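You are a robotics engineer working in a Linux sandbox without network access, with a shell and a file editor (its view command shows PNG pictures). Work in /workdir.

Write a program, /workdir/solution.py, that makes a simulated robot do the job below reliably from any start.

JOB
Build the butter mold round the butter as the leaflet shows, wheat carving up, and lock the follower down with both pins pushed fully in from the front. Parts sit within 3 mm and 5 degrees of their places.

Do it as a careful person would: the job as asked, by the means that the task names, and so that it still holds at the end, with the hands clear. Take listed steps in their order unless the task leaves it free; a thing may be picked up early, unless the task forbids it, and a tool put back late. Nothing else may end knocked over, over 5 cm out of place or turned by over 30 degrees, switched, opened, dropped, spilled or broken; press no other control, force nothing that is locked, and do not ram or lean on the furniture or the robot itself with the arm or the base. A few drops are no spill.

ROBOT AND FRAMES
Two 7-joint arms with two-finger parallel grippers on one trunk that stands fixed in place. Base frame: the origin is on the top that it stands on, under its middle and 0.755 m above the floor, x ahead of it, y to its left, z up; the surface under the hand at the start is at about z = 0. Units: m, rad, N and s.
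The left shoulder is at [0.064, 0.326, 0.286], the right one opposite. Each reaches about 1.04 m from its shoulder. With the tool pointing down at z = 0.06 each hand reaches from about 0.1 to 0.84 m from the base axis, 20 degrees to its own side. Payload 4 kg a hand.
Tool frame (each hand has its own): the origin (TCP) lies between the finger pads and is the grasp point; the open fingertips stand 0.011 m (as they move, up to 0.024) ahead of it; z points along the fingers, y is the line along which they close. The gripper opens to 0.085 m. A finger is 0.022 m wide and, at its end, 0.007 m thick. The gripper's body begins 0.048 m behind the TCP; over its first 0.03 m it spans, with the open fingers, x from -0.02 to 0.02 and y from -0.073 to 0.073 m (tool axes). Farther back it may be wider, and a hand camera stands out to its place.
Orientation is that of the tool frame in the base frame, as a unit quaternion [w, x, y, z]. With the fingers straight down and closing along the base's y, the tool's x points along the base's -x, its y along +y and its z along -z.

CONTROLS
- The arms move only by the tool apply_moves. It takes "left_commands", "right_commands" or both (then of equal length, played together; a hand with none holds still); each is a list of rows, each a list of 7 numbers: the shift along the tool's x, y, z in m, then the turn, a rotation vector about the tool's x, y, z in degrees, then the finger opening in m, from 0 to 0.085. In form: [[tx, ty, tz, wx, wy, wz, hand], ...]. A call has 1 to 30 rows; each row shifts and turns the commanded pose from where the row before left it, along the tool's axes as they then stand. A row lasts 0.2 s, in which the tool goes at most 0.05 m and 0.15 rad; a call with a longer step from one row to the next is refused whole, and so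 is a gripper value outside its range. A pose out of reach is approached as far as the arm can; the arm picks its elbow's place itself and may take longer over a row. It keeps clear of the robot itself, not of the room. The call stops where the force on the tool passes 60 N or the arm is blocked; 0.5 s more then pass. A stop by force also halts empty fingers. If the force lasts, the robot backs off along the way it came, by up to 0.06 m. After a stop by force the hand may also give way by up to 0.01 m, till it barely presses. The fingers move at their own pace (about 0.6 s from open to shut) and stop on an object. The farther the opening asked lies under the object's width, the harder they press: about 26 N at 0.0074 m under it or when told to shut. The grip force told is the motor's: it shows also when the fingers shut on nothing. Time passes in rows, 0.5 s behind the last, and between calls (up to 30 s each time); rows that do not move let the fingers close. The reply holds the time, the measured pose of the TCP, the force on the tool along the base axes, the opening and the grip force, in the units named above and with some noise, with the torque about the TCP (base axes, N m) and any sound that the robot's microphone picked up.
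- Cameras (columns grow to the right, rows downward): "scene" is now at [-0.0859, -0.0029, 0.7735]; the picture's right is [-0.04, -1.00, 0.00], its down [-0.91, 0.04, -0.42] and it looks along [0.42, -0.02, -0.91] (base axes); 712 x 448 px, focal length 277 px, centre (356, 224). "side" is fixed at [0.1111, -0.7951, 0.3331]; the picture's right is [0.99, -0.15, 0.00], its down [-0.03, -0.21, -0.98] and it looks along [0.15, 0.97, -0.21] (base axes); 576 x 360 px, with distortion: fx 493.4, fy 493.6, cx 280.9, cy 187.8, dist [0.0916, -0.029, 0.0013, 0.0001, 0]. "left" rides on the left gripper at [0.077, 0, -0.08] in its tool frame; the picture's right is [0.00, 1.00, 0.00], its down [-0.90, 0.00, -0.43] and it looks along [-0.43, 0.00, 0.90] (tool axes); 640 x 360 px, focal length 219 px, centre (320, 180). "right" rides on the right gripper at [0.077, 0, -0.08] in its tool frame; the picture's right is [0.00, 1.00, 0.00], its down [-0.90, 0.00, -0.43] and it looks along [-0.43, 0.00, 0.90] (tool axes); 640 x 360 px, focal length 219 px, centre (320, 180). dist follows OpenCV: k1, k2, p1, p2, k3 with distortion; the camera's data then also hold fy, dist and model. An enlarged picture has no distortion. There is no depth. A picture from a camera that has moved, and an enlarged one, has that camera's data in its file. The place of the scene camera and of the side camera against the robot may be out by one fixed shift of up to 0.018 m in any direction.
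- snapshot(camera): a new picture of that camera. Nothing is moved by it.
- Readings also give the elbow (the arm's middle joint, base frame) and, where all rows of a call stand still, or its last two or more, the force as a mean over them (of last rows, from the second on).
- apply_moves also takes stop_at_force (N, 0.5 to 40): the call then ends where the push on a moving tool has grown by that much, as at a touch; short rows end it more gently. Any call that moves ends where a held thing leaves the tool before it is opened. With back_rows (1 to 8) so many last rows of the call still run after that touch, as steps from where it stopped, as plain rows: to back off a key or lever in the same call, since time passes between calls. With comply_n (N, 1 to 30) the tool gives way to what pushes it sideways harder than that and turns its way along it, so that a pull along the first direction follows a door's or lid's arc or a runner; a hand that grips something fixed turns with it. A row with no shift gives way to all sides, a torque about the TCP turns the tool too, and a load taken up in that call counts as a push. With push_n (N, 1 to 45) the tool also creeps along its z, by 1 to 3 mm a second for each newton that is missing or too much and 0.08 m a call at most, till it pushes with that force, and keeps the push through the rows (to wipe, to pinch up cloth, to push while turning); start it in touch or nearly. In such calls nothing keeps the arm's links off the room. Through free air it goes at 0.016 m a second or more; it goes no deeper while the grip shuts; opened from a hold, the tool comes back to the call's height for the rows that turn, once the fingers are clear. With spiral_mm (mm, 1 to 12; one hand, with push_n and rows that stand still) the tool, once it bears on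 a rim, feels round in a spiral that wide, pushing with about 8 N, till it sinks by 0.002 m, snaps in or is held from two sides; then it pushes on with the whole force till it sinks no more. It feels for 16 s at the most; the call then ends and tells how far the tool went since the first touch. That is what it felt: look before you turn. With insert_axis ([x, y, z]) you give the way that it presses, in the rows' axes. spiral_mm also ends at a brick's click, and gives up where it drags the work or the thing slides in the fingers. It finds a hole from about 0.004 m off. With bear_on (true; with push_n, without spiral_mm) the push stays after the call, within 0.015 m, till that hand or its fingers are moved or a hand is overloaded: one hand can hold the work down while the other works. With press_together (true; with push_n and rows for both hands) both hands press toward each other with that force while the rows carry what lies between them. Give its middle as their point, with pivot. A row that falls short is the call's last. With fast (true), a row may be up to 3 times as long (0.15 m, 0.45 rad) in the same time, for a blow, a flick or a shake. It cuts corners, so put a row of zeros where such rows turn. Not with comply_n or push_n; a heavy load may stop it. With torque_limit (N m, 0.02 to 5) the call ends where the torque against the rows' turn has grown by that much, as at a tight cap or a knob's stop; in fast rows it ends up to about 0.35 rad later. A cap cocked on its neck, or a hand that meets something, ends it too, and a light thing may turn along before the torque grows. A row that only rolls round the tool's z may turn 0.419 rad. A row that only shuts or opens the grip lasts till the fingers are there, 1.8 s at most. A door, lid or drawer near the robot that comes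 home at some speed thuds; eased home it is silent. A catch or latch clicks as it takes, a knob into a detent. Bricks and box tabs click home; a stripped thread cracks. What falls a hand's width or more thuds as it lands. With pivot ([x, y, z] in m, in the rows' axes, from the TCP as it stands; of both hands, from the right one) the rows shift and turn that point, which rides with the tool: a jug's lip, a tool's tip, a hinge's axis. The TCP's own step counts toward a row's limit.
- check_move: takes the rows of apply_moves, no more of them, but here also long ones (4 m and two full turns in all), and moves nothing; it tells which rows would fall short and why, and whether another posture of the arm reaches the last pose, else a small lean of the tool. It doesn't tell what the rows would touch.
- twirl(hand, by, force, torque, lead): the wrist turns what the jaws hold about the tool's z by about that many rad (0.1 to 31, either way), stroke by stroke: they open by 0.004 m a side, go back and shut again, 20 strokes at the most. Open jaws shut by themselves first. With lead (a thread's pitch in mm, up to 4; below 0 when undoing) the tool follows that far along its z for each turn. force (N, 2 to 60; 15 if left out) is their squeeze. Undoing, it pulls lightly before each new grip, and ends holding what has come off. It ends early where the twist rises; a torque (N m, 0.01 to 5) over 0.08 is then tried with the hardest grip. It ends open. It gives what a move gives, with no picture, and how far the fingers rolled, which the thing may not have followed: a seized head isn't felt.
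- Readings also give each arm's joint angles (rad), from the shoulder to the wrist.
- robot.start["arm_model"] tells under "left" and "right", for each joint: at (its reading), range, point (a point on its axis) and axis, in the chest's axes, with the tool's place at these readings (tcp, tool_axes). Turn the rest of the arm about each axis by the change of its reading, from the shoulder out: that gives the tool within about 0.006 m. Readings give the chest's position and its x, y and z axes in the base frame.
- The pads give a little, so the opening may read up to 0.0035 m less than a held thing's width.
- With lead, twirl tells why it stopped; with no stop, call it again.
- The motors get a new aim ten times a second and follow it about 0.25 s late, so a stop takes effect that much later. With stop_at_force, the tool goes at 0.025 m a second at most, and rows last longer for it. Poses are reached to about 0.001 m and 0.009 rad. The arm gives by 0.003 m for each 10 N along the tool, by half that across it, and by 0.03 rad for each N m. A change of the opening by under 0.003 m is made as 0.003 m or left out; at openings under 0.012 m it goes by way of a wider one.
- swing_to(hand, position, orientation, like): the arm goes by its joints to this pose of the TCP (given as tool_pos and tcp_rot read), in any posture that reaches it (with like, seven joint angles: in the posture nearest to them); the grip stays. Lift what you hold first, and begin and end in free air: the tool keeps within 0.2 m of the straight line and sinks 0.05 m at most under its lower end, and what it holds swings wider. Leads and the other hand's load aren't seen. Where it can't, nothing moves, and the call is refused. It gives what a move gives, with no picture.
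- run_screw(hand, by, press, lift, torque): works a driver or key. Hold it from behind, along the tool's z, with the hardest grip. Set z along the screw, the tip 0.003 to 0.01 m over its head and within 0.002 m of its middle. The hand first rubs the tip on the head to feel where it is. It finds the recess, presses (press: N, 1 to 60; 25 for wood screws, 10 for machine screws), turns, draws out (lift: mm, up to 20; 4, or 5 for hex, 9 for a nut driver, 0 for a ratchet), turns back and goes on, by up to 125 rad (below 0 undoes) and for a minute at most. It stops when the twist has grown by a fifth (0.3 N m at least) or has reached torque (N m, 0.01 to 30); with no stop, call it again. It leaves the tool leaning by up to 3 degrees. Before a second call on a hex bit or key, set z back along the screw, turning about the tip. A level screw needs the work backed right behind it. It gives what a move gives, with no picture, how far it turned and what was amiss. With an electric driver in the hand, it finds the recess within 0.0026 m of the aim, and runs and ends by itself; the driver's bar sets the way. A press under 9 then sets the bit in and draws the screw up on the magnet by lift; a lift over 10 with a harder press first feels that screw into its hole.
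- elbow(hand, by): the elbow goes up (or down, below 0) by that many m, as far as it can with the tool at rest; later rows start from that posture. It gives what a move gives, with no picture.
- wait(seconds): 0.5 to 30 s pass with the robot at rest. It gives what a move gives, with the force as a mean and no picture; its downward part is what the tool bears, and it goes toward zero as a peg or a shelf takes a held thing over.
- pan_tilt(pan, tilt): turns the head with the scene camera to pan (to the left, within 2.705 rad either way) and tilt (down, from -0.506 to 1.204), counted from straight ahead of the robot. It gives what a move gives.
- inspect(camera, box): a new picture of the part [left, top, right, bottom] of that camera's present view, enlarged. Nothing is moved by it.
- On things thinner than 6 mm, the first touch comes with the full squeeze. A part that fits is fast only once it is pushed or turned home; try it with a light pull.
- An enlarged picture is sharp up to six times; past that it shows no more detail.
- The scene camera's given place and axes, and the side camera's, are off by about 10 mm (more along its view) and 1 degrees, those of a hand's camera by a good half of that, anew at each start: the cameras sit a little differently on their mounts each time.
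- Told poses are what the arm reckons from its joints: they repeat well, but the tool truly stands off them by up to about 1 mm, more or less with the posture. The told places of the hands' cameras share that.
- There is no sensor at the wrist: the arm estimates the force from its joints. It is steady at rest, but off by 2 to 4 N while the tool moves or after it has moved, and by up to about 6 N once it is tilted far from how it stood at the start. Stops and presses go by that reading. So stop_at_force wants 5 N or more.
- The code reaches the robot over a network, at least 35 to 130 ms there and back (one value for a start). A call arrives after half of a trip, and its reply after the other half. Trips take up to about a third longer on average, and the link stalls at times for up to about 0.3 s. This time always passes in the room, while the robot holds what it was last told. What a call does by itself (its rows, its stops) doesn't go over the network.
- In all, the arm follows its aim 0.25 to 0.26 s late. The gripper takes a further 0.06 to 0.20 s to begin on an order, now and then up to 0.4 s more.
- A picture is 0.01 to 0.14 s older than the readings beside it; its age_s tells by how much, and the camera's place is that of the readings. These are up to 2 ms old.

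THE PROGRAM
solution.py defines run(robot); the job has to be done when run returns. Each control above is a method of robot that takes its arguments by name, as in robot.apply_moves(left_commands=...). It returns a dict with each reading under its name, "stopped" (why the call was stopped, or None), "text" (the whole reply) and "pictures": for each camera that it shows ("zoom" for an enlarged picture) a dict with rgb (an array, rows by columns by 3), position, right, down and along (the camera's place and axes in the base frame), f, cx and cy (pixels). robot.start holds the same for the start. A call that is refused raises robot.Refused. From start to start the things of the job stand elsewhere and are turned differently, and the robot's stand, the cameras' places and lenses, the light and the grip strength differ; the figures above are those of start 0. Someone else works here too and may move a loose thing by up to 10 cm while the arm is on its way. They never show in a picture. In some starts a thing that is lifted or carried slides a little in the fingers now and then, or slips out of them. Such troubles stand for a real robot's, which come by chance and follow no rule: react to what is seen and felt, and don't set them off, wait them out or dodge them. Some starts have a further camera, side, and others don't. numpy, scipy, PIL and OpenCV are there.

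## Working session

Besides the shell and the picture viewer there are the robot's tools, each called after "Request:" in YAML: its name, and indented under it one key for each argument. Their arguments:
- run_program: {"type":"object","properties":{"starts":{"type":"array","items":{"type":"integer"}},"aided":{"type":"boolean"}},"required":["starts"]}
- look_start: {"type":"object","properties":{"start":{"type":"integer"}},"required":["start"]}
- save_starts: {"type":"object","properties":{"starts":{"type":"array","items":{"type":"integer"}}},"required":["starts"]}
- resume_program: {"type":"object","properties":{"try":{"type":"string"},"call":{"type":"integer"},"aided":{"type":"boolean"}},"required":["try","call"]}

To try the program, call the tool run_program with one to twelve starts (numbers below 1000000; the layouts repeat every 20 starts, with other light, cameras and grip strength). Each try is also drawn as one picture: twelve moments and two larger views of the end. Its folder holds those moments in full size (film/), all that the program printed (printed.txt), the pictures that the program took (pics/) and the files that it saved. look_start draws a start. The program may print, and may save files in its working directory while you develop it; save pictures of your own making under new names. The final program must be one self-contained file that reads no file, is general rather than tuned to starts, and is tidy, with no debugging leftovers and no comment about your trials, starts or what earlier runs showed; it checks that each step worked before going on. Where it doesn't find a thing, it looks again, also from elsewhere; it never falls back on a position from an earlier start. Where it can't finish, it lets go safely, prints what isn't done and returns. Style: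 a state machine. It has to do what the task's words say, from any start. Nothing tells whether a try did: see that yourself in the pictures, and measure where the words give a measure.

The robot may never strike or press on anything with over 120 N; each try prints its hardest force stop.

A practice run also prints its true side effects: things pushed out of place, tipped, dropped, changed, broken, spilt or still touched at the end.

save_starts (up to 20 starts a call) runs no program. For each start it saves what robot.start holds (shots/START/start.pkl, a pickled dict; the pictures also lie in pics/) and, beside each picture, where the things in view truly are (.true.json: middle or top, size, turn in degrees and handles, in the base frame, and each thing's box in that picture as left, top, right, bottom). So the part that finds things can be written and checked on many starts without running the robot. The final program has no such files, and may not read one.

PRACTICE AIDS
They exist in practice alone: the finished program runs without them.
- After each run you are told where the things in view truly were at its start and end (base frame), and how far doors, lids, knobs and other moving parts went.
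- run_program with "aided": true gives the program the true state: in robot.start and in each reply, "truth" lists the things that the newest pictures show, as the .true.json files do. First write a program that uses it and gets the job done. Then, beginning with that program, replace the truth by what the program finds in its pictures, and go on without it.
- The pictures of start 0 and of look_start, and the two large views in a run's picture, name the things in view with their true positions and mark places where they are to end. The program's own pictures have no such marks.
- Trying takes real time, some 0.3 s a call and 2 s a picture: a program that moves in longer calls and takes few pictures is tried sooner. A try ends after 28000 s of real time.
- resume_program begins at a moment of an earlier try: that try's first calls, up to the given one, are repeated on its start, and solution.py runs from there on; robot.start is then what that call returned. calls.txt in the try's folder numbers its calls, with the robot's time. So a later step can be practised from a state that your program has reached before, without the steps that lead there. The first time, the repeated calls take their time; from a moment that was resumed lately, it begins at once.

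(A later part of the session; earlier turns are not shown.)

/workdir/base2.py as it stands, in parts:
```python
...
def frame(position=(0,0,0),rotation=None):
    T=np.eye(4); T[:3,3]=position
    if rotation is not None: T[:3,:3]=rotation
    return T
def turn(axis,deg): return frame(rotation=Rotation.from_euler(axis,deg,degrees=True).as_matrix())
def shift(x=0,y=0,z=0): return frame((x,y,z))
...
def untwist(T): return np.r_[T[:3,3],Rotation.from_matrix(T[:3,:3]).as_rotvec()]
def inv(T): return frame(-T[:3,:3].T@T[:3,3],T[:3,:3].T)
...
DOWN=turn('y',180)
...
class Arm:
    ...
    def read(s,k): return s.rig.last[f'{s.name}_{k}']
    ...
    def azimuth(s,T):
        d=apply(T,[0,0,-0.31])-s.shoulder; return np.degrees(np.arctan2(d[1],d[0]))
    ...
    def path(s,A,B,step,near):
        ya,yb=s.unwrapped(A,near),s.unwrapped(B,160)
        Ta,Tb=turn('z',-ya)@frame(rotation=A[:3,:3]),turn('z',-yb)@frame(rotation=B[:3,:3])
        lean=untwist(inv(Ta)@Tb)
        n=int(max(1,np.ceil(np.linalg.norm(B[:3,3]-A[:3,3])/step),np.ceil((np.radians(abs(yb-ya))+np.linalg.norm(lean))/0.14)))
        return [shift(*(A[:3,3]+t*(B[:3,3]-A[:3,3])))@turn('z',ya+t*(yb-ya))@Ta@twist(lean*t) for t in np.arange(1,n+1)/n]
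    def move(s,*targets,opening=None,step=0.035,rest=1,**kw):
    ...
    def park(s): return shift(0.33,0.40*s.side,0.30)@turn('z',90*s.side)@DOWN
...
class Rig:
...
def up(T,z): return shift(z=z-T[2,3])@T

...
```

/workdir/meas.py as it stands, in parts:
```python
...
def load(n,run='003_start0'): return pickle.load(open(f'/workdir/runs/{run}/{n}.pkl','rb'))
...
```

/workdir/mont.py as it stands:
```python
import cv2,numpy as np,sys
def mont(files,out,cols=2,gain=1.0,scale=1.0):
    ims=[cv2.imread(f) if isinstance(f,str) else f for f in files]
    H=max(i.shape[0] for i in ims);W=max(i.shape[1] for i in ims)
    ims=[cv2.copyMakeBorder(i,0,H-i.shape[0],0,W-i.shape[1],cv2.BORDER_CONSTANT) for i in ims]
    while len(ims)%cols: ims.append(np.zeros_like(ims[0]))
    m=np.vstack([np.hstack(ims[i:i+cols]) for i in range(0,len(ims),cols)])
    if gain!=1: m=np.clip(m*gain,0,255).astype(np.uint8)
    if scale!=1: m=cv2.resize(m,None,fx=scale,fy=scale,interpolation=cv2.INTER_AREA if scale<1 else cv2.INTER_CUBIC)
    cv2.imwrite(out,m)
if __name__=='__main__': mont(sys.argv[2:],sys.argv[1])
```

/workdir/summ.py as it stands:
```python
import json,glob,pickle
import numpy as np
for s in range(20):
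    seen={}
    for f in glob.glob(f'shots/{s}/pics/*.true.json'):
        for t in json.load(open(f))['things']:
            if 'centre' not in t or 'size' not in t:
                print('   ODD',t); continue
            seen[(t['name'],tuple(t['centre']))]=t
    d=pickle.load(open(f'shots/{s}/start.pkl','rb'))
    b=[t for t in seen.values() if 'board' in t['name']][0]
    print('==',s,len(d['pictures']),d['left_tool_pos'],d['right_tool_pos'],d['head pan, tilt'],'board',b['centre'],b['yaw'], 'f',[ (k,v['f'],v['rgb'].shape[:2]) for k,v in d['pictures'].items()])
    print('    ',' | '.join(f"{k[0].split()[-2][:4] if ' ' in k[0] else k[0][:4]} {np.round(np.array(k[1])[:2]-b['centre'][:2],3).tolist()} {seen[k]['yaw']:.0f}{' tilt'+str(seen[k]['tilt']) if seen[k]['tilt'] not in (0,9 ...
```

Request:
resume_program:
  try: "009_start4"
  call: 139
  aided: true

```text
start 4: the program ran to its end; ended at 214 s after 59 calls; force stops 0; side effects: none; picture: runs/010_start4/film.png
truly, at the start (base frame, m): carved wheat block middle [0.196, 0.317, 0.018], turned 178.0 degrees; short end wall middle [0.355, 0.315, 0.046], turned 0.0 degrees; long side wall middle [0.33, -0.185, 0.046], turned -90.0 degrees; locking pin middle [0.236, -0.14, 0.03], turned -90.0 degrees; short end wall middle [0.355, 0.25, 0.046], turned 0.0 degrees; long side wall middle [0.395, -0.185, 0.046], turned -90.0 degrees; locking pin middle [0.236, -0.215, 0.03], turned -90.0 degrees; worked butter middle [0.388, 0.095, 0.023], turned -90.0 degrees; follower middle [0.3, 0.185, 0.039], turned 0.0 degrees; dinner candle middle [0.693, 0.418, 0.238], turned 109.0 degrees; dinner candle middle [0.628, 0.573, 0.238], turned 119.0 degrees; leaflet middle [0.665, 0.1, 0.133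], turned -90.0 degrees; soapstone slab middle [0.265, 0.03, 0.028], turned -90.0 degrees; butter making board middle [0.3, 0.03, 0.017], turned -90.0 degrees; candlestick middle [0.693, 0.417, 0.07], turned -75.0 degrees; candlestick middle [0.629, 0.572, 0.07], turned -65.0 degrees
truly, at the end (base frame, m): carved wheat block middle [0.273, 0.031, 0.044], turned -92.0 degrees; short end wall middle [0.275, 0.088, 0.064], turned -2.0 degrees; long side wall middle [0.307, 0.03, 0.064], turned -92.0 degrees; locking pin middle [0.262, 0.063, 0.086], turned -92.0 degrees; short end wall middle [0.27, -0.026, 0.064], turned -2.0 degrees; long side wall middle [0.239, 0.033, 0.064], turned -92.0 degrees; locking pin middle [0.236, -0.215, 0.03], turned -90.0 degrees; worked butter middle [0.274, 0.031, 0.061], turned -93.0 degrees; follower middle [0.273, 0.031, 0.099], turned 88.0 degrees; soapstone slab middle [0.273, 0.031, 0.028], turned -92.0 degrees; butter making board middle [0.3, 0.03, 0.017], turned -90.0 degrees; serving turntable middle [0.651, -0.546, 0.022], turned to -0.0 degrees (shut 0.0, open 360.0)
truly, parts that move: serving turntable turns from 0 (shut) to 360 (open) degrees: -0 at the start, -0 to -0 on the way, -0 at the end
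[231, 30, 64]y-90t0 long[299, 30, 64]y-90t0 soap[265, 30, 28]y-90t0
81 [202.6  61.1  98.6] [0.1, 0.9, -0.1] foll[265, 30, 99]y90t0 lock[248, 61, 87]y-90t90 long[231, 30, 64]y-90t0 long[299, 30, 64]y-90t0 soap[265, 30, 28]y-90t0
84 [204.5  61.3  98.6] [-0.8, 0.3, -0.4] foll[265, 30, 99]y90t0 lock[250, 62, 87]y-90t90 long[231, 30, 64]y-90t0 long[299, 30, 64]y-90t0 soap[265, 30, 28]y-90t0
   ! left  [-3.   0.3 -0.6  0.2 -0.2 -0.1] [-6.1, 0.4, 3.1] [0.983, 0.365, -0.108, 2.248, 0.072, 0.538, -1.15]
87 [205.1  60.8  99.2] [-6.1, 0.4, 3.1] foll[266, 30, 99]y90t0 lock[250, 61, 87]y-90t90 long[232, 30, 64]y-90t0 long[299, 30, 64]y-90t1 soap[265, 30, 28]y-90t0
   ! left  [-3.5 -0.6 -0.9  0.3 -0.5 -0.3] [-15.4, 0.1, 5.5] [0.97, 0.367, -0.11, 2.243, 0.066, 0.545, -1.138]
90 [207.6  61.7  99.5] [-15.4, 0.1, 5.5] foll[267, 30, 99]y90t0 lock[253, 62, 87]y-90t90 long[233, 31, 64]y-91t1 long[301, 31, 64]y-91t1 soap[266, 30, 28]y-91t0
   ! left  [ 2.3 -1.1 -0.2  0.2  0.1  0.5] [-11.1, 2.2, 5.1] [0.96, 0.368, -0.106, 2.241, 0.082, 0.536, -1.121]
92 [215.4  62.2  98.8] [-11.1, 2.2, 5.1] foll[273, 30, 99]y88t0 lock[261, 62, 87]y-91t90 long[240, 32, 64]y-93t1 long[308, 29, 64]y-92t1 soap[273, 31, 28]y-92t0
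   ! left  [ 4.1 -1.   0.9 -0.6  0.8  0.1] [-1.4, 3.6, 2.7] [0.96, 0.367, -0.098, 2.251, 0.087, 0.511, -1.124]
94 [219.2  62.1  97.7] [-1.4, 3.6, 2.7] foll[273, 30, 99]y88t0 lock[265, 62, 86]y-90t89 long[240, 32, 64]y-92t1 long[308, 30, 64]y-92t1 soap[273, 31, 28]y-92t0
96 [218.   61.6  98.2] [2.5, 5.1, 2.6] foll[273, 30, 99]y88t0 lock[263, 62, 86]y-90t90 long[239, 32, 64]y-92t0 long[307, 30, 64]y-92t0 soap[273, 31, 28]y-92t0
   ! left  [ 2.6 -0.8  0.3 -0.   0.1 -0.2] [5.7, 6.6, 1.9] [0.962, 0.37, -0.103, 2.241, 0.079, 0.532, -1.129]
back [215.7  61.9  98.3] [5.7, 6.6, 1.9] foll[273, 30, 99]y88t0 lock[261, 62, 86]y-90t90 long[238, 31, 64]y-92t1 long[306, 30, 65]y-92t1 soap[273, 31, 28]y-92t0
open [215.9  59.1  98.6] [1.2, -3.7, -0.2] foll[273, 31, 99]y88t0 lock[262, 63, 87]y-92t90 long[239, 33, 66]y-92t1 long[307, 30, 66]y-93t1 soap[273, 31, 28]y-92t0
   ! left  [-2.1  3.7 -0.3 -0.2 -0.2  0.2] [1.7, -0.1, 0.8] [1.018, 0.358, -0.11, 2.264, 0.07, 0.52, -1.183]
away [193.6  58.2  98.6] [1.7, -0.1, 0.8] foll[273, 31, 99]y88t0 lock[262, 63, 86]y-92t90 long[239, 33, 64]y-92t0 long[307, 30, 64]y-92t0 soap[273, 31, 28]y-92t0
up [193.1  58.8 199.8] [0.0, 0.4, -0.7] foll[273, 31, 99]y88t0 lock[262, 63, 86]y-92t90 long[239, 33, 64]y-92t0 long[307, 30, 64]y-92t0 soap[273, 31, 28]y-92t0
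```

```bash
cd /workdir; cut -c1-170 runs/010_start4/printed.txt | head -12; ls runs/010_start4/pics | head -50 | tr '\n' ' '
```

```text
pre [121.1  61.1  98.6] [-0.4, 1.7, 2.0] foll[265, 30, 99]y90t0 lock[166, 61, 87]y-90t90 long[231, 30, 64]y-90t0 long[299, 30, 64]y-90t0 soap[265, 30, 28]y-90t0
10 [130.8  61.   98.4] [-0.4, 1.9, 2.1] foll[265, 30, 99]y90t0 lock[176, 61, 86]y-90t90 long[231, 30, 64]y-90t0 long[299, 30, 64]y-90t0 soap[265, 30, 28]y-90t0
20 [141.2  60.5  98.6] [-0.3, 0.9, 0.3] foll[265, 30, 99]y90t0 lock[186, 61, 87]y-90t90 long[231, 30, 64]y-90t0 long[299, 30, 64]y-90t0 soap[265, 30, 28]y-90t0
30 [151.   61.2  99. ] [-1.4, 0.0, -1.4] foll[265, 30, 99]y90t0 lock[196, 61, 87]y-90t90 long[231, 30, 64]y-90t0 long[299, 30, 64]y-90t0 soap[265, 30, 28]y-90t0
45 [166.7  61.5  99.1] [0.3, 0.3, -1.1] foll[265, 30, 99]y90t0 lock[212, 62, 87]y-90t90 long[231, 30, 64]y-90t0 long[299, 30, 64]y-90t0 soap[265, 30, 28]y-90t0
60 [180.8  61.3  98.3] [-0.7, -0.7, 0.2] foll[265, 30, 99]y90t0 lock[226, 61, 86]y-90t90 long[231, 30, 64]y-90t0 long[299, 30, 64]y-90t0 soap[265, 30, 28]y-90t0
70 [190.8  61.3  98.5] [-0.5, -0.5, 1.0] foll[265, 30, 99]y90t0 lock[236, 61, 87]y-90t90 long[231, 30, 64]y-90t0 long[299, 30, 64]y-90t0 soap[265, 30, 28]y-90t0
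74 [195.9  61.   98.2] [0.3, -0.1, 0.6] foll[265, 30, 99]y90t0 lock[241, 61, 86]y-90t90 long[231, 30, 64]y-90t0 long[299, 30, 64]y-90t0 soap[265, 30, 28]y-90t0
78 [198.9  61.4  99. ] [0.5, -0.2, 0.0] foll[265, 30, 99]y90t0 lock[244, 62, 87]y-90t90 long[231, 30, 64]y-90t0 long[299, 30, 64]y-90t0 soap[265, 30, 28]y-90t0
81 [202.6  61.1  98.6] [0.1, 0.9, -0.1] foll[265, 30, 99]y90t0 lock[248, 61, 87]y-90t90 long[231, 30, 64]y-90t0 long[299, 30, 64]y-90t0 soap[265, 30, 28]y-90t0
84 [204.5  61.3  98.6] [-0.8, 0.3, -0.4] foll[265, 30, 99]y90t0 lock[250, 62, 87]y-90t90 long[231, 30, 64]y-90t0 long[299, 30, 64]y-90t0 soap[265, 30, 28]y-90t0
   ! left  [-3.   0.3 -0.6  0.2 -0.2 -0.1] [-6.1, 0.4, 3.1] [0.983, 0.365, -0.108, 2.248, 0.072, 0.538, -1.15]
167_left.json 167_left.png 168_scene.json 168_scene.png 170_left.json 170_left.png 171_scene.json 171_scene.png 173_left.json 173_left.png 174_scene.json 174_scene.png 176_left.json 176_left.png 177_scene.json 177_scene.png 179_left.json 179_left.png 180_scene.json 180_scene.png 182_left.json 182_left.png 183_scene.json 183_scene.png 185_left.json 185_left.png 186_scene.json 186_scene.png 188_left.json 188_left.png 189_scene.json 189_scene.png 191_left.json 191_left.png 192_scene.json 192_scene.png 194_left.json 194_left.png 195_scene.json 195_scene.png 197_left.json 197_left.png 198_scene.json 198_scene.png 200_left.json 200_left.png 201_scene.json 201_scene.png 203_left.json 203_left.png 
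```

```bash
cd /workdir; ls runs/010_start4/pics/*left.png | tail -11 | tr '\n' ' '; python3 -c "
from mont import mont
import glob,cv2
f=sorted(glob.glob('runs/010_start4/pics/*left.png'))
ims=[cv2.resize(cv2.imread(x)[130:330,200:440],None,fx=2,fy=2,interpolation=cv2.INTER_CUBIC) for x in f[-10:-1]]
mont(ims,'v/a.png',3,1.3)"; tail -c 1500 runs/010_start4/calls.txt | tail -5
```

```text
runs/010_start4/pics/194_left.png runs/010_start4/pics/197_left.png runs/010_start4/pics/200_left.png runs/010_start4/pics/203_left.png runs/010_start4/pics/206_left.png runs/010_start4/pics/209_left.png runs/010_start4/pics/212_left.png runs/010_start4/pics/215_left.png runs/010_start4/pics/218_left.png runs/010_start4/pics/221_left.png runs/010_start4/pics/224_left.png 194 212.9 s snapshot
195 213.0 s snapshot
196 214.4 s apply_moves
197 214.4 s snapshot
198 214.5 s snapshot
```

View /workdir/v/a.png

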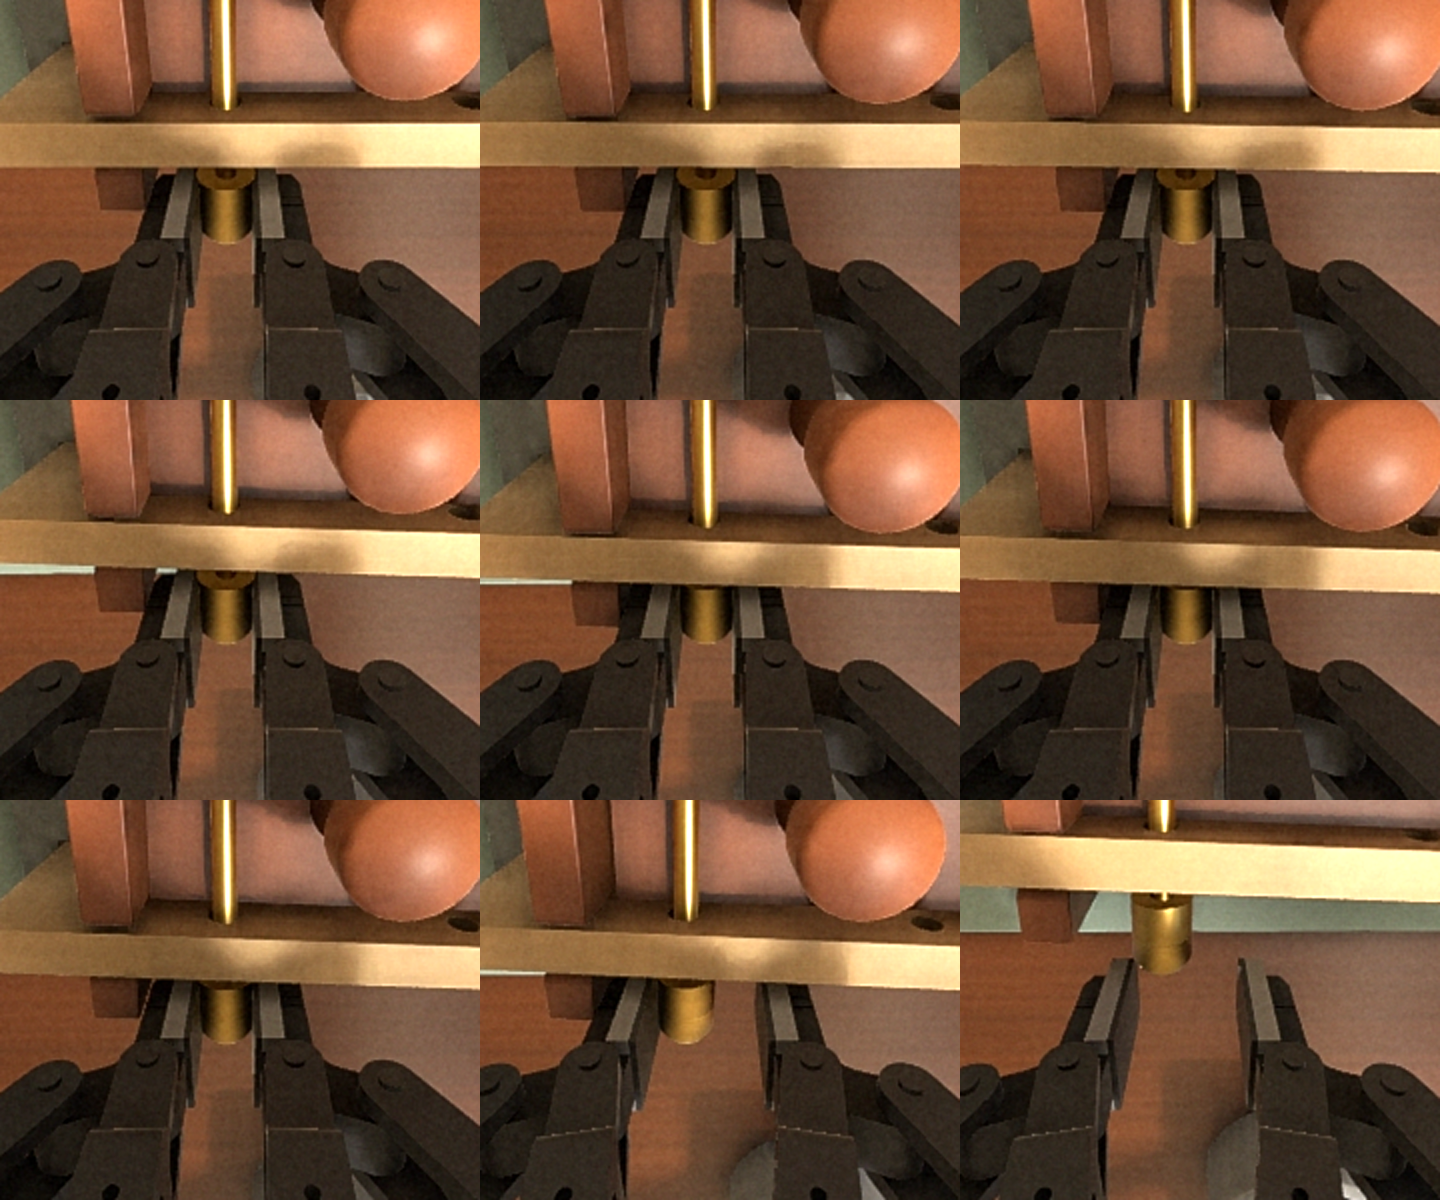

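```bash
cd /workdir; cat base2.py > solution.py; cat >> solution.py <<'EOF'
def check(a,*targets):
    poses=[a.aim]; near=180-np.degrees(a.read('joint angles')[6]); idx=[]
    for T in targets:
        p=a.path(poses[-1],T,0.05,near); near=160
        poses+=p[::-1][::8][::-1]; idx.append(len(poses)-1)
    rows=[[*(d:=untwist(inv(x)@y))[:3],*np.degrees(d[3:]),0.03] for x,y in zip(poses,poses[1:])]
    return a.rig.robot.check_move(**{a.name+'_commands':rows})['text'],idx
def run(robot):
    import re,time
    rig=Rig(robot); L,R=rig.arms
    for a in rig.arms:
        a.move(shift(0.33,0.28*a.side,0.34)@DOWN)
        rig.last=robot.swing_to(hand=a.name,position=[0.33,0.28*a.side,0.34],orientation=[0,0,1,0],like=[-0.6,0.3,-1.1,1.8,0.3,1.3,2.6]); a.aim=a.pose
        a.move(a.park())
    out=open('log.txt','w'); t0=time.time()
    for bx,by in ((0.25,-0.02),(0.25,-0.07),(0.30,-0.12)):
      for py in (-0.17,-0.245):
        for a in rig.arms:
          line=f'{bx} {by} {py} {a.name}: '
          for f,lean,roll in ((180,0,0),(180,20,0),(180,20,25),(180,0,25),(180,35,0),(180,45,0),(0,20,0),(0,20,25),(0,35,0),(0,45,0)):
            G=turn('y',lean)@turn('z',f)@DOWN
            P=shift(bx-0.064-0.048,by+py,0.048)@turn('x',-roll)@G
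            Q=shift(bx-0.035-0.056,by-0.031,0.105)@G
            t,idx=check(a,shift(0.3,by+py if a is L else -0.2,0.17)@frame(rotation=P[:3,:3]),up(P,0.12),P,up(P,0.16),up(shift(x=-0.092)@Q,0.16),shift(x=-0.092)@Q,Q)
            print(bx,by,py,a.name,f,lean,roll,idx,t,file=out)
            bad=[int(m) for m in re.findall(r'row (\d+)',t)]
            line+=f' ({f},{lean},{roll})'+('OK' if 'every row is in reach' in t else ''.join(sorted({str(np.searchsorted(idx,b)) for b in bad})))
          print(line,file=open('sum.txt','a'))
    print(time.time()-t0)
EOF
```

```text
(no output)
```

Request:
run_program:
  starts: [2]
  aided: true

```text
start 2: the program ran to its end; ended at 22 s after 126 calls; force stops 0; side effects: none; picture: runs/011_start2/film.png
truly, at the start (base frame, m): carved wheat block middle [0.199, 0.252, 0.018], turned -86.0 degrees; short end wall middle [0.305, 0.265, 0.046], turned 0.0 degrees; long side wall middle [0.28, -0.235, 0.046], turned -90.0 degrees; locking pin middle [0.186, -0.19, 0.03], turned -90.0 degrees; short end wall middle [0.305, 0.2, 0.046], turned 0.0 degrees; long side wall middle [0.345, -0.235, 0.046], turned -90.0 degrees; locking pin middle [0.186, -0.265, 0.03], turned -90.0 degrees; worked butter middle [0.355, -0.021, 0.023], turned -96.0 degrees; follower middle [0.25, 0.135, 0.039], turned 0.0 degrees; dinner candle middle [0.628, 0.39, 0.238], turned 93.0 degrees; leaflet middle [0.615, 0.05, 0.133], turned -90.0 degrees; butter making board middle [0.25, -0.02, 0.017], turned -90.0 degrees; soapstone slab middle [0.215, -0.02, 0.028], turned -90.0 degrees; candlestick middle [0.629, 0.388, 0.07], turned -91.0 degrees; dinner candle middle [0.624, 0.541, 0.238], turned 85.0 degrees
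truly, at the end (base frame, m): carved wheat block middle [0.199, 0.252, 0.018], turned -86.0 degrees; short end wall middle [0.305, 0.265, 0.046], turned 0.0 degrees; long side wall middle [0.28, -0.235, 0.046], turned -90.0 degrees; locking pin middle [0.186, -0.19, 0.03], turned -90.0 degrees; short end wall middle [0.305, 0.2, 0.046], turned 0.0 degrees; long side wall middle [0.345, -0.235, 0.046], turned -90.0 degrees; locking pin middle [0.186, -0.265, 0.03], turned -90.0 degrees; worked butter middle [0.355, -0.021, 0.023], turned -96.0 degrees; follower middle [0.25, 0.135, 0.039], turned 0.0 degrees; dinner candle middle [0.628, 0.39, 0.238], turned 93.0 degrees; dinner candle middle [0.624, 0.541, 0.238], turned 85.0 degrees; candlestick middle [0.629, 0.388, 0.07], turned -91.0 degrees; serving turntable middle [0.613, -0.541, 0.022], turned to -0.0 degrees (shut 0.0, open 360.0); candlestick middle [0.624, 0.539, 0.07], turned -99.0 degrees; turntable foot middle [0.613, -0.541, 0.007], turned -86.0 degrees; salt shaker middle [0.596, -0.65, 0.06], turned -86.0 degrees
truly, parts that move: serving turntable turns from 0 (shut) to 360 (open) degrees: -0 at the start, -0 to -0 on the way, -0 at the end
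47.24714422225952
```

```bash
cd /workdir; cat runs/011_start2/sum.txt; grep -E "^0.25 -0.02 -0.245 (left 180 0 0|right 180 45 0|right 0 45)" -A1 runs/011_start2/log.txt | cut -c1-700
```

```text
0.25 -0.02 -0.17 left:  (180,0,0)OK (180,20,0)OK (180,20,25)OK (180,0,25)OK (180,35,0)OK (180,45,0)OK (0,20,0)OK (0,20,25)OK (0,35,0)OK (0,45,0)OK
0.25 -0.02 -0.17 right:  (180,0,0)1 (180,20,0)OK (180,20,25)OK (180,0,25)OK (180,35,0)OK (180,45,0)OK (0,20,0)OK (0,20,25)OK (0,35,0)OK (0,45,0)OK
0.25 -0.02 -0.245 left:  (180,0,0)1 (180,20,0)OK (180,20,25)OK (180,0,25)OK (180,35,0)0 (180,45,0)0 (0,20,0)1 (0,20,25)OK (0,35,0)0 (0,45,0)0
0.25 -0.02 -0.245 right:  (180,0,0)1 (180,20,0)1 (180,20,25)OK (180,0,25)2 (180,35,0)OK (180,45,0)OK (0,20,0)1 (0,20,25)OK (0,35,0)OK (0,45,0)OK
0.25 -0.07 -0.17 left:  (180,0,0)OK (180,20,0)OK (180,20,25)OK (180,0,25)OK (180,35,0)OK (180,45,0)0 (0,20,0)OK (0,20,25)OK (0,35,0)OK (0,45,0)0
0.25 -0.07 -0.17 right:  (180,0,0)1 (180,20,0)2 (180,20,25)OK (180,0,25)OK (180,35,0)OK (180,45,0)OK (0,20,0)2 (0,20,25)OK (0,35,0)OK (0,45,0)OK
0.25 -0.07 -0.245 left:  (180,0,0)0 (180,20,0)0 (180,20,25)4 (180,0,25)1 (180,35,0)0 (180,45,0)0 (0,20,0)0 (0,20,25)1 (0,35,0)0 (0,45,0)0
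0.25 -0.07 -0.245 right:  (180,0,0)1 (180,20,0)1 (180,20,25)4 (180,0,25)1 (180,35,0)4 (180,45,0)4 (0,20,0)1 (0,20,25)3 (0,35,0)2 (0,45,0)4
0.3 -0.12 -0.17 left:  (180,0,0)0 (180,20,0)0 (180,20,25)OK (180,0,25)OK (180,35,0)0 (180,45,0)0 (0,20,0)0 (0,20,25)OK (0,35,0)0 (0,45,0)0
0.3 -0.12 -0.17 right:  (180,0,0)1 (180,20,0)OK (180,20,25)OK (180,0,25)2 (180,35,0)OK (180,45,0)OK (0,20,0)OK (0,20,25)OK (0,35,0)OK (0,45,0)OK
0.3 -0.12 -0.245 left:  (180,0,0)0 (180,20,0)0 (180,20,25)OK (180,0,25)OK (180,35,0)0 (180,45,0)0 (0,20,0)0 (0,20,25)OK (0,35,0)0 (0,45,0)0
0.3 -0.12 -0.245 right:  (180,0,0)1 (180,20,0)OK (180,20,25)OK (180,0,25)1 (180,35,0)OK (180,45,0)OK (0,20,0)4 (0,20,25)OK (0,35,0)OK (0,45,0)OK
0.25 -0.02 -0.245 left 180 0 0 [2, 3, 4, 5, 6, 7, 8] left hand would fall short: row 3, 4, 5 (row 3: the arm would meet the other arm; short by 0.015 m and 0.0 rad; another posture of the arm reaches the last pose)
0.25 -0.02 -0.245 left 180 20 0 [2, 3, 4, 5, 6, 7, 8] every row is in reach
--
0.25 -0.02 -0.245 right 180 45 0 [3, 4, 5, 6, 7, 8, 9] every row is in reach
0.25 -0.02 -0.245 right 0 20 0 [2, 3, 4, 5, 6, 7, 8] right hand would fall short: row 3, 4, 5 (row 3: joint 4 at its end (1 is at the shoulder); short by 0.009 m and 0.0 rad; another posture of the arm reaches the last pose)
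--
0.25 -0.02 -0.245 right 0 45 0 [3, 4, 5, 6, 7, 8, 9] every row is in reach
0.25 -0.07 -0.17 left 180 0 0 [2, 3, 4, 5, 6, 7, 8] every row is in reach
```

```bash
cd /workdir; grep -E "^0.25 -0.07 -0.245" runs/011_start2/log.txt | cut -c19-260
```

```text
left 180 0 0 [2, 3, 4, 5, 6, 7, 8] left hand would fall short: row 2, 3, 4, 5, 6, 7, 8 (row 2: the arm would meet the other arm; short by 0.047 m and 0.105 rad; another posture of the arm reaches the last pose)
left 180 20 0 [2, 3, 4, 5, 6, 7, 8] left hand would fall short: row 2, 3, 4, 5, 6, 7 (row 2: the arm would meet the other arm; short by 0.039 m and 0.087 rad; another posture of the arm reaches the last pose)
left 180 20 25 [2, 3, 4, 5, 6, 7, 8] left hand would fall short: row 6, 7, 8 (row 6: the arm would meet the robot's body; short by 0.211 m and 0.401 rad; another posture of the arm reaches the last pose)
left 180 0 25 [2, 3, 4, 5, 6, 7, 8] left hand would fall short: row 3, 4, 5, 6, 7 (row 3: the arm would meet the other arm; short by 0.028 m and 0.0 rad; another posture of the arm reaches the last pose)
left 180 35 0 [2, 3, 4, 5, 6, 7, 8] left hand would fall short: row 2, 3, 4, 5, 6, 7, 8 (row 2: joint 3, 6 at its end (1 is at the shoulder); short by 0.075 m and 0.175 rad; another posture of the arm reaches the last pose)
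left 180 45 0 [3, 4, 5, 6, 7, 8, 9] left hand would fall short: row 3, 4, 6, 7, 8, 9 (row 3: joint 3, 6 at its end (1 is at the shoulder); short by 0.131 m and 0.297 rad; another posture of the arm reaches the last pose)
left 0 20 0 [2, 3, 4, 5, 6, 7, 8] left hand would fall short: row 2, 3, 4, 5, 6, 7 (row 2: the arm would meet the other arm; short by 0.029 m and 0.07 rad; another posture of the arm reaches the last pose)
left 0 20 25 [2, 3, 4, 5, 6, 7, 8] left hand would fall short: row 3, 5, 6, 7, 8 (row 3: the arm would meet the other arm; short by 0.008 m and 0.0 rad; another posture of the arm reaches the last pose)
left 0 35 0 [2, 3, 4, 5, 6, 7, 8] left hand would fall short: row 2, 3, 4, 5, 6, 7, 8 (row 2: joint 4, 6 at its end (1 is at the shoulder); short by 0.042 m and 0.105 rad; another posture of the arm reaches the last pose)
left 0 45 0 [3, 4, 5, 6, 7, 8, 9] left hand would fall short: row 3, 4, 6, 7, 8, 9 (row 3: joint 6 at its end (1 is at the shoulder); short by 0.057 m and 0.14 rad; another posture of the arm reaches the last pose)
right 180 0 0 [2, 3, 4, 5, 6, 7, 8] right hand would fall short: row 3, 4, 5, 6 (row 3: joint 4 at its end (1 is at the shoulder); short by 0.092 m and 0.0 rad; another posture of the arm reaches the last pose)
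right 180 20 0 [2, 3, 4, 5, 6, 7, 8] right hand would fall short: row 3, 4, 5, 6, 7, 8 (row 3: joint 4 at its end (1 is at the shoulder); short by 0.017 m and 0.0 rad; another posture of the arm reaches the last pose)
right 180 20 25 [2, 3, 4, 5, 6, 7, 8] right hand would fall short: row 6, 7, 8 (row 6: the arm would meet the robot's body; short by 0.207 m and 0.401 rad; another posture of the arm reaches the last pose)
right 180 0 25 [2, 3, 4, 5, 6, 7, 8] right hand would fall short: row 3, 4, 5, 6, 7 (row 3: joint 4 at its end (1 is at the shoulder); short by 0.038 m and 0.0 rad; another posture of the arm reaches the last pose)
right 180 35 0 [2, 3, 4, 5, 6, 7, 8] right hand would fall short: row 6, 7, 8 (row 6: the arm would meet the robot's body; short by 0.209 m and 0.0 rad; another posture of the arm reaches the last pose)
right 180 45 0 [3, 4, 5, 6, 7, 8, 9] right hand would fall short: row 7, 8, 9 (row 7: the arm would meet the robot's body; short by 0.21 m and 0.0 rad; another posture of the arm reaches the last pose)
right 0 20 0 [2, 3, 4, 5, 6, 7, 8] right hand would fall short: row 3, 4, 5, 6, 7 (row 3: the arm would meet the robot's body; short by 0.042 m and 0.0 rad; another posture of the arm reaches the last pose)
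right 0 20 25 [2, 3, 4, 5, 6, 7, 8] right hand would fall short: row 5, 6, 7, 8 (row 5: the arm would meet the robot's body; short by 0.065 m and 0.0 rad; another posture of the arm reaches the last pose)
right 0 35 0 [2, 3, 4, 5, 6, 7, 8] right hand would fall short: row 4, 6, 7, 8 (row 4: the arm would meet the robot's body; short by 0.039 m and 0.0 rad; another posture of the arm reaches the last pose)
right 0 45 0 [3, 4, 5, 6, 7, 8, 9] right hand would fall short: row 7, 8, 9 (row 7: the arm would meet the robot's body; short by 0.21 m and 0.0 rad; another posture of the arm reaches the last pose)
```

```bash
cd /workdir; python3 summ.py | grep "^==" | cut -c1-130 | awk '{print $2, $(NF-8),$(NF-7),$(NF-6),$(NF-5)}' | head -0; python3 - <<'EOF'
import json,glob
for s in range(20):
    th=[t for f in glob.glob(f'shots/{s}/pics/*.true.json') for t in json.load(open(f))['things']]
    b=[t for t in th if 'board' in t['name']][0]; print(s,b['centre'][:2],end='; ')
import pickle
d=pickle.load(open('shots/0/start.pkl','rb')); print(); print(json.dumps(d['arm_model']['right'])[:1500])
EOF
```

```text
0 [0.3, 0.03]; 1 [0.25, -0.02]; 2 [0.25, -0.02]; 3 [0.3, -0.02]; 4 [0.3, 0.03]; 5 [0.25, -0.02]; 6 [0.3, 0.03]; 7 [0.3, -0.07]; 8 [0.3, 0.03]; 9 [0.3, -0.02]; 10 [0.25, -0.07]; 11 [0.25, -0.07]; 12 [0.3, 0.03]; 13 [0.3, -0.12]; 14 [0.3, -0.02]; 15 [0.3, 0.03]; 16 [0.3, -0.07]; 17 [0.3, -0.07]; 18 [0.25, -0.02]; 19 [0.25, -0.02]; 
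{"at": [0.00559, 0.36146, -0.67265, 1.47568, 0.22672, 1.38387, 2.45376], "range": [[-3.05433, 3.05433], [-2.19911, 2.19911], [-3.05433, 3.05433], [0.03491, 2.53073], [-3.05433, 3.05433], [-2.04204, 2.04204], [-3.05433, 3.05433]], "point": [[0.06, -0.33, -0.1283], [0.06, -0.3354, 0.0], [0.1345, -0.3413, 0.1968], [0.2051, -0.336, 0.395], [0.3594, -0.2008, 0.3576], [0.4397, -0.1345, 0.3378], [0.4395, -0.1345, 0.1704]], "axis": [[0.0, 0.0, 1.0], [-0.0055, 1.0, 0.0], [-0.3536, -0.002, -0.9354], [-0.5872, 0.7789, 0.2203], [-0.7584, -0.6245, 0.1864], [-0.6357, 0.7719, -0.0006], [0.0002, 0.0009, 1.0]], "slides": [false, false, false, false, false, false, false], "tcp": [0.4395, -0.1347, 0.0283], "tool_axes": [[-1.0, -0.0011, 0.0002], [-0.0011, 1.0, -0.0009], [-0.0002, -0.0009, -1.0]]}
```

```bash
cd /workdir; cat base2.py > solution.py; cat >> solution.py <<'EOF'
CAM=frame((0.077,0,-0.08),np.array([[0,1,0],[-0.9026,0,-0.4305],[-0.4305,0,0.9026]]).T)
def unit(v): return np.asarray(v)/np.linalg.norm(v)
def look_at(eye,target):
    z=unit(np.subtract(target,eye)); x=unit(np.cross([0,0,1],z)); return frame(eye,np.stack([x,np.cross(z,x),z],1))@inv(CAM)
def run(robot):
    import time
    rig=Rig(robot); L,R=rig.arms; out={}; things={}
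    def keep(name,r,key):
        out[name]=(r['pictures'][key],{k:v for k,v in r.items() if k not in('pictures','truth')})
        t=r['truth']; t=t['things'] if isinstance(t,dict) else t
        for u in t: things[(u['name'],tuple(u['centre']))]=u
    keep('start',robot.start,'scene')
    rig.last=robot.pan_tilt(pan=0,tilt=1.13)
    for a in rig.arms:
        a.move(shift(0.33,0.28*a.side,0.34)@DOWN)
        q=a.read('joint angles')
        if abs(q[0])>1.6 or q[6]<0:
            rig.last=robot.swing_to(hand=a.name,position=[0.33,0.28*a.side,0.34],orientation=[0,0,1,0],like=[-0.6,0.3,-1.1,1.8,0.3,1.3,2.6]); a.aim=a.pose
        a.park=lambda a=a:look_at((0.36,0.56*a.side,0.36),(0.27,0,0))
        a.move(a.park())
    keep('scene',robot.snapshot(camera='scene'),'scene')
    keep('scene2',robot.inspect(camera='scene',box=[178,112,534,336]),'zoom')
    for a in rig.arms: keep('park_'+a.name,robot.inspect(camera=a.name,box=[160,90,480,270]),'zoom')
    slab=[t for t in things.values() if 'slab' in t['name']][0]; S=shift(*slab['centre'][:2],0.038)
    for a in rig.arms:
        y0=a.azimuth(S@DOWN)+a.side*180
        for i,(dy,z,yaw) in enumerate(((0,.16,-135),(0,.10,-45),(0,.16,45),(0,.10,135),(-.07,.16,0),(.07,.16,0))):
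            T=shift(S[0,3]+0.004,S[1,3]+dy*a.side-0.003,z)@turn('z',y0+a.side*yaw)@DOWN
            a.move(*([up(T,0.25)] if i==0 else []),T,rest=2)
            keep(f'cal_{a.name}_{i}',robot.snapshot(camera=a.name),a.name)
        a.move(look_at(S[:3,3]+[0.12,0.33*a.side,0.26],S[:3,3]+[0,0,0.04]),rest=2)
        keep('obs_'+a.name,robot.inspect(camera=a.name,box=[213,120,427,240]),'zoom')
        a.move(a.park())
    pickle.dump((out,list(things.values())),open('data.pkl','wb'))
EOF
```

```text
(no output)
```

Request:
run_program:
  starts: [10,12]
  aided: true

```text
start 10: the program ran to its end; ended at 93 s after 43 calls; force stops 0; side effects: none; picture: runs/012_start10/film.png
truly, at the start (base frame, m): carved wheat block middle [0.173, 0.215, 0.018], turned -104.0 degrees; short end wall middle [0.305, 0.215, 0.046], turned 0.0 degrees; long side wall middle [0.28, -0.285, 0.046], turned -90.0 degrees; locking pin middle [0.186, -0.24, 0.03], turned -90.0 degrees; short end wall middle [0.305, 0.15, 0.046], turned 0.0 degrees; long side wall middle [0.345, -0.285, 0.046], turned -90.0 degrees; locking pin middle [0.186, -0.315, 0.03], turned -90.0 degrees; worked butter middle [0.338, -0.005, 0.023], turned -90.0 degrees; follower middle [0.25, 0.085, 0.039], turned 0.0 degrees; leaflet middle [0.615, 0.0, 0.133], turned -90.0 degrees; dinner candle middle [0.589, 0.354, 0.238], turned 76.0 degrees; candlestick middle [0.589, 0.353, 0.07], turned -108.0 degrees; serving turntable middle [0.528, -0.52, 0.022], turned to -0.0 degrees (shut 0.0, open 360.0); butter making board middle [0.25, -0.07, 0.017], turned -90.0 degrees; dinner candle middle [0.609, 0.486, 0.238], turned 101.0 degrees; soapstone slab middle [0.215, -0.07,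 0.028], turned -90.0 degrees
truly, at the end (base frame, m): carved wheat block middle [0.173, 0.215, 0.018], turned -104.0 degrees; short end wall middle [0.305, 0.215, 0.046], turned 0.0 degrees; long side wall middle [0.28, -0.285, 0.046], turned -90.0 degrees; locking pin middle [0.186, -0.24, 0.03], turned -90.0 degrees; short end wall middle [0.305, 0.15, 0.046], turned 0.0 degrees; long side wall middle [0.345, -0.285, 0.046], turned -90.0 degrees; locking pin middle [0.186, -0.315, 0.03], turned -90.0 degrees; worked butter middle [0.338, -0.005, 0.023], turned -90.0 degrees; follower middle [0.25, 0.085, 0.039], turned 0.0 degrees; dinner candle middle [0.589, 0.354, 0.238], turned 76.0 degrees; dinner candle middle [0.609, 0.486, 0.238], turned 101.0 degrees; serving turntable middle [0.528, -0.52, 0.022], turned to -0.0 degrees (shut 0.0, open 360.0); salt shaker middle [0.516, -0.629, 0.06], turned -83.0 degrees; pepper shaker middle [0.567, -0.623, 0.06], turned -83.0 degrees; candlestick middle [0.589, 0.353, 0.07], turned -108.0 degrees; candlestick middle [0.609, 0.485, 0.07], turned -83.0 degrees
truly, parts that move: serving turntable turns from 0 (shut) to 360 (open) degrees: -0 at the start, -0 to -0 on the way, -0 at the end
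   ! right  [-4.3  0.1  2.6 -3.6  1.1 -5.4] [-3.0, 0.8, 0.2] [-3.061, -0.635, -1.717, 1.538, -0.593, 2.053, 0.061]
   ! right  [-5.9  1.9  7.4 -0.3  0.4 -0.4] [-2.8, 0.5, 2.8] [-3.06, -0.637, -1.674, 1.588, -0.628, 2.051, 0.014]

start 12: the program ran to its end; ended at 91 s after 43 calls; force stops 0; side effects: none; picture: runs/012_start12/film.png
truly, at the start (base frame, m): carved wheat block middle [0.174, 0.244, 0.018], turned -158.0 degrees; short end wall middle [0.355, 0.315, 0.046], turned 0.0 degrees; long side wall middle [0.33, -0.185, 0.046], turned -90.0 degrees; locking pin middle [0.236, -0.14, 0.03], turned -90.0 degrees; short end wall middle [0.355, 0.25, 0.046], turned 0.0 degrees; long side wall middle [0.395, -0.185, 0.046], turned -90.0 degrees; locking pin middle [0.236, -0.215, 0.03], turned -90.0 degrees; worked butter middle [0.388, 0.095, 0.023], turned -90.0 degrees; follower middle [0.3, 0.185, 0.039], turned 0.0 degrees; dinner candle middle [0.66, 0.455, 0.238], turned 100.0 degrees; candlestick middle [0.661, 0.454, 0.07], turned -84.0 degrees; leaflet middle [0.665, 0.1, 0.133], turned -90.0 degrees; dinner candle middle [0.703, 0.58, 0.238], turned 91.0 degrees; butter making board middle [0.3, 0.03, 0.017], turned -90.0 degrees; soapstone slab middle [0.265, 0.03, 0.028], turned -90.0 degrees; candlestick middle [0.704, 0.578, 0.07], turned -93.0 degrees
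truly, at the end (base frame, m): carved wheat block middle [0.174, 0.244, 0.018], turned -158.0 degrees; short end wall middle [0.355, 0.315, 0.046], turned 0.0 degrees; long side wall middle [0.33, -0.185, 0.046], turned -90.0 degrees; locking pin middle [0.236, -0.14, 0.03], turned -90.0 degrees; short end wall middle [0.355, 0.25, 0.046], turned 0.0 degrees; long side wall middle [0.395, -0.185, 0.046], turned -90.0 degrees; locking pin middle [0.236, -0.215, 0.03], turned -90.0 degrees; worked butter middle [0.388, 0.095, 0.023], turned -90.0 degrees; follower middle [0.3, 0.185, 0.039], turned 0.0 degrees; dinner candle middle [0.66, 0.455, 0.238], turned 100.0 degrees; dinner candle middle [0.703, 0.58, 0.238], turned 91.0 degrees; salt shaker middle [0.595, -0.628, 0.06], turned -101.0 degrees; serving turntable middle [0.639, -0.527, 0.022], turned to -0.0 degrees (shut 0.0, open 360.0); candlestick middle [0.661, 0.454, 0.07], turned -84.0 degrees; pepper shaker middle [0.645, -0.637, 0.06], turned -101.0 degrees
truly, parts that move: serving turntable turns from 0 (shut) to 360 (open) degrees: -0 at the start, -0 to -0 on the way, -0 at the end
   ! left  [-4.8  0.4  3.4  3.8  0.8  6. ] [1.8, 1.6, -1.7] [-3.063, -0.637, -1.723, 1.536, -0.592, 2.054, 0.07]
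   ! left  [ 0.3  1.6  2.2 -0.2 -0.1 -0.2] [0.7, 0.9, 1.3] [-1.817, -0.379, -2.59, 1.979, -0.255, 0.852, 2.688]
   ! left  [-6.7  1.5  8.9  0.4  0.1  0.5] [1.1, 1.4, -0.9] [-3.06, -0.635, -1.688, 1.583, -0.63, 2.049, 0.002]
```

```bash
cd /workdir; python3 - <<'EOF'
import pickle,cv2,numpy as np
from mont import mont
for s in (10,12):
    out,th=pickle.load(open(f'runs/012_start{s}/data.pkl','rb'))
    for k,(p,r) in out.items():
        if k in('start','scene') or 'obs' in k or k[-1] in '035': print(s,k,r['clock'],r['left_joint angles'],r['right_joint angles'])
out,th=pickle.load(open(f'runs/012_start10/data.pkl','rb'))
mont([out[k][0]['rgb'][...,::-1] for k in('scene','scene2','park_left','park_right','obs_left','obs_right')],'v/a.png',2,1.2)
EOF
```

```text
10 start 0.0 [0.188, 0.62, -0.503, 1.236, 0.29, 1.358, 2.47] [-0.586, 0.593, -1.237, 1.581, 0.569, 1.379, 2.428]Traceback (most recent call last):
  File "<stdin>", line 6, in <module>
KeyError: 'clock'
```

View /workdir/v/a.png

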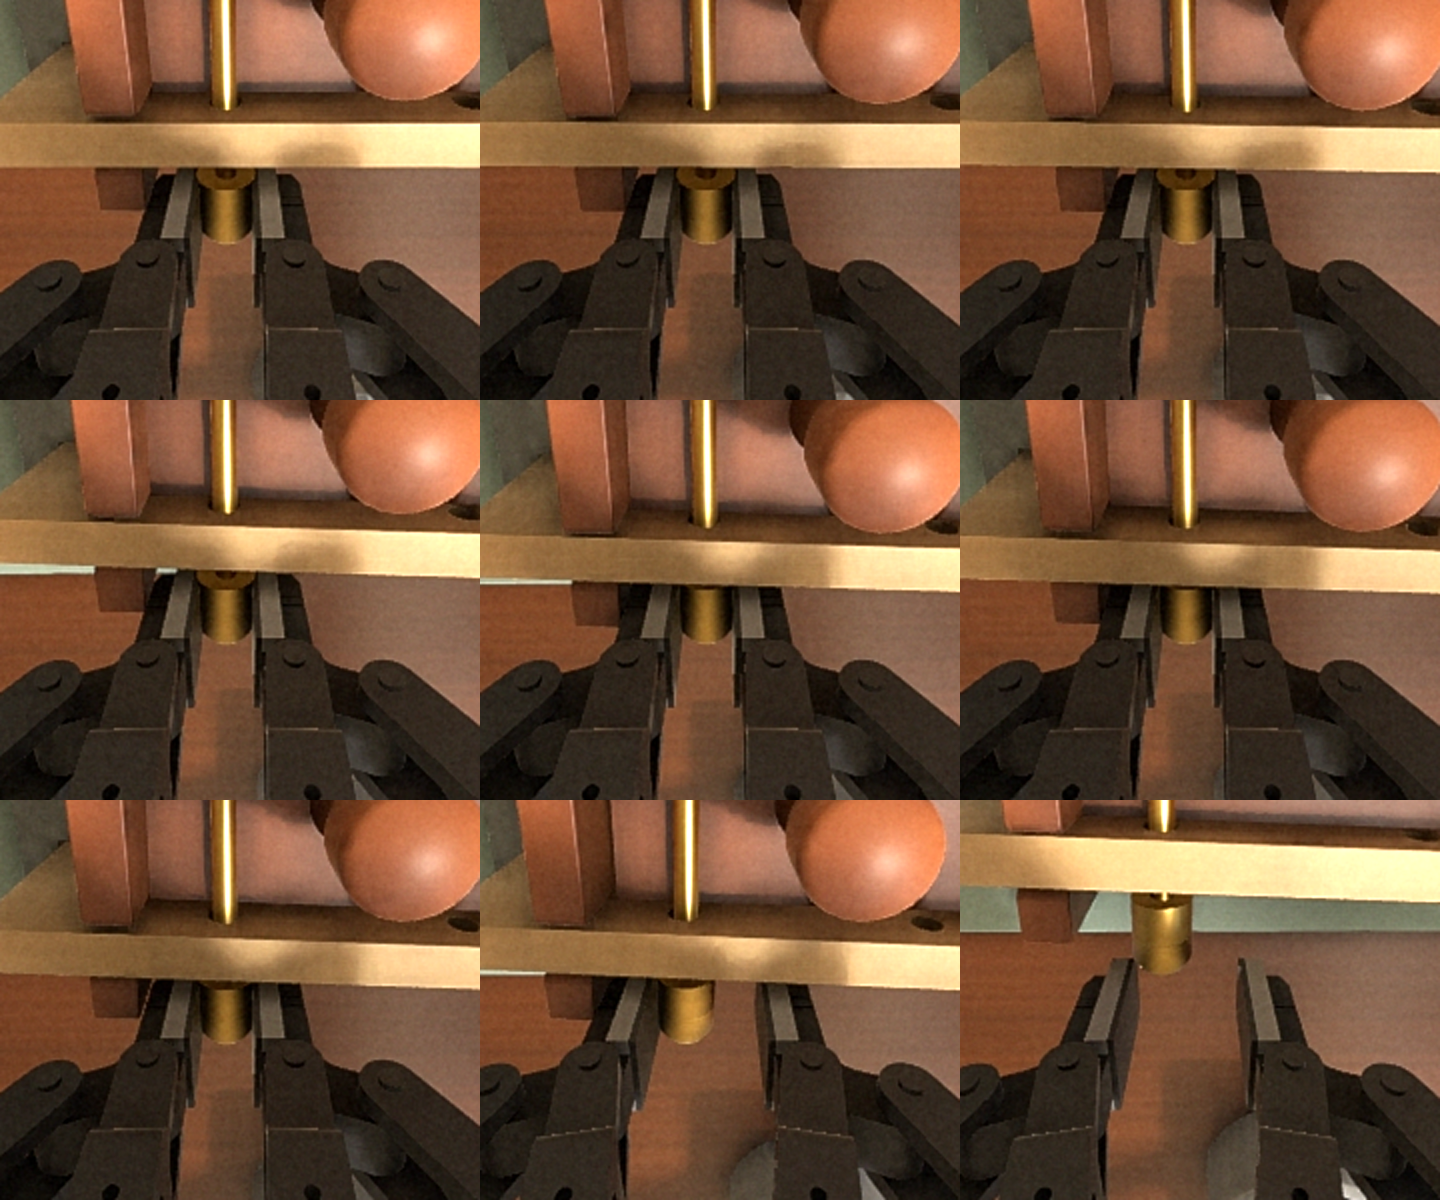

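```bash
cd /workdir; python3 - <<'EOF'
import pickle,cv2,numpy as np
from mont import mont
out,th=pickle.load(open(f'runs/012_start10/data.pkl','rb'))
print(out['scene'][1], out['scene2'][1]); print({k:v for k,v in out['obs_left'][0].items() if k!='rgb'})
mont([out[k][0]['rgb'][...,::-1] for k in('scene','scene2','park_left','park_right','obs_left','obs_right')],'v/b.png',2,1.2)
EOF
```

```text
{'stopped': None, 'text': 'taken', 'taken': ''} {'stopped': None, 'text': '2.00 times; it has an f, cx and cy of its own', '2.00 times; it has an f, cx and cy of its own': ''}
{'position': array([0.3364, 0.2602, 0.2979]), 'right': array([ 9.389e-01, -3.442e-01, -1.000e-04]), 'down': array([-0.1832, -0.5002,  0.8463]), 'along': array([-0.2913, -0.7946, -0.5327]), 'f': 655.2, 'cx': 320.0, 'cy': 180.0, 'age_s': 0.117}
```

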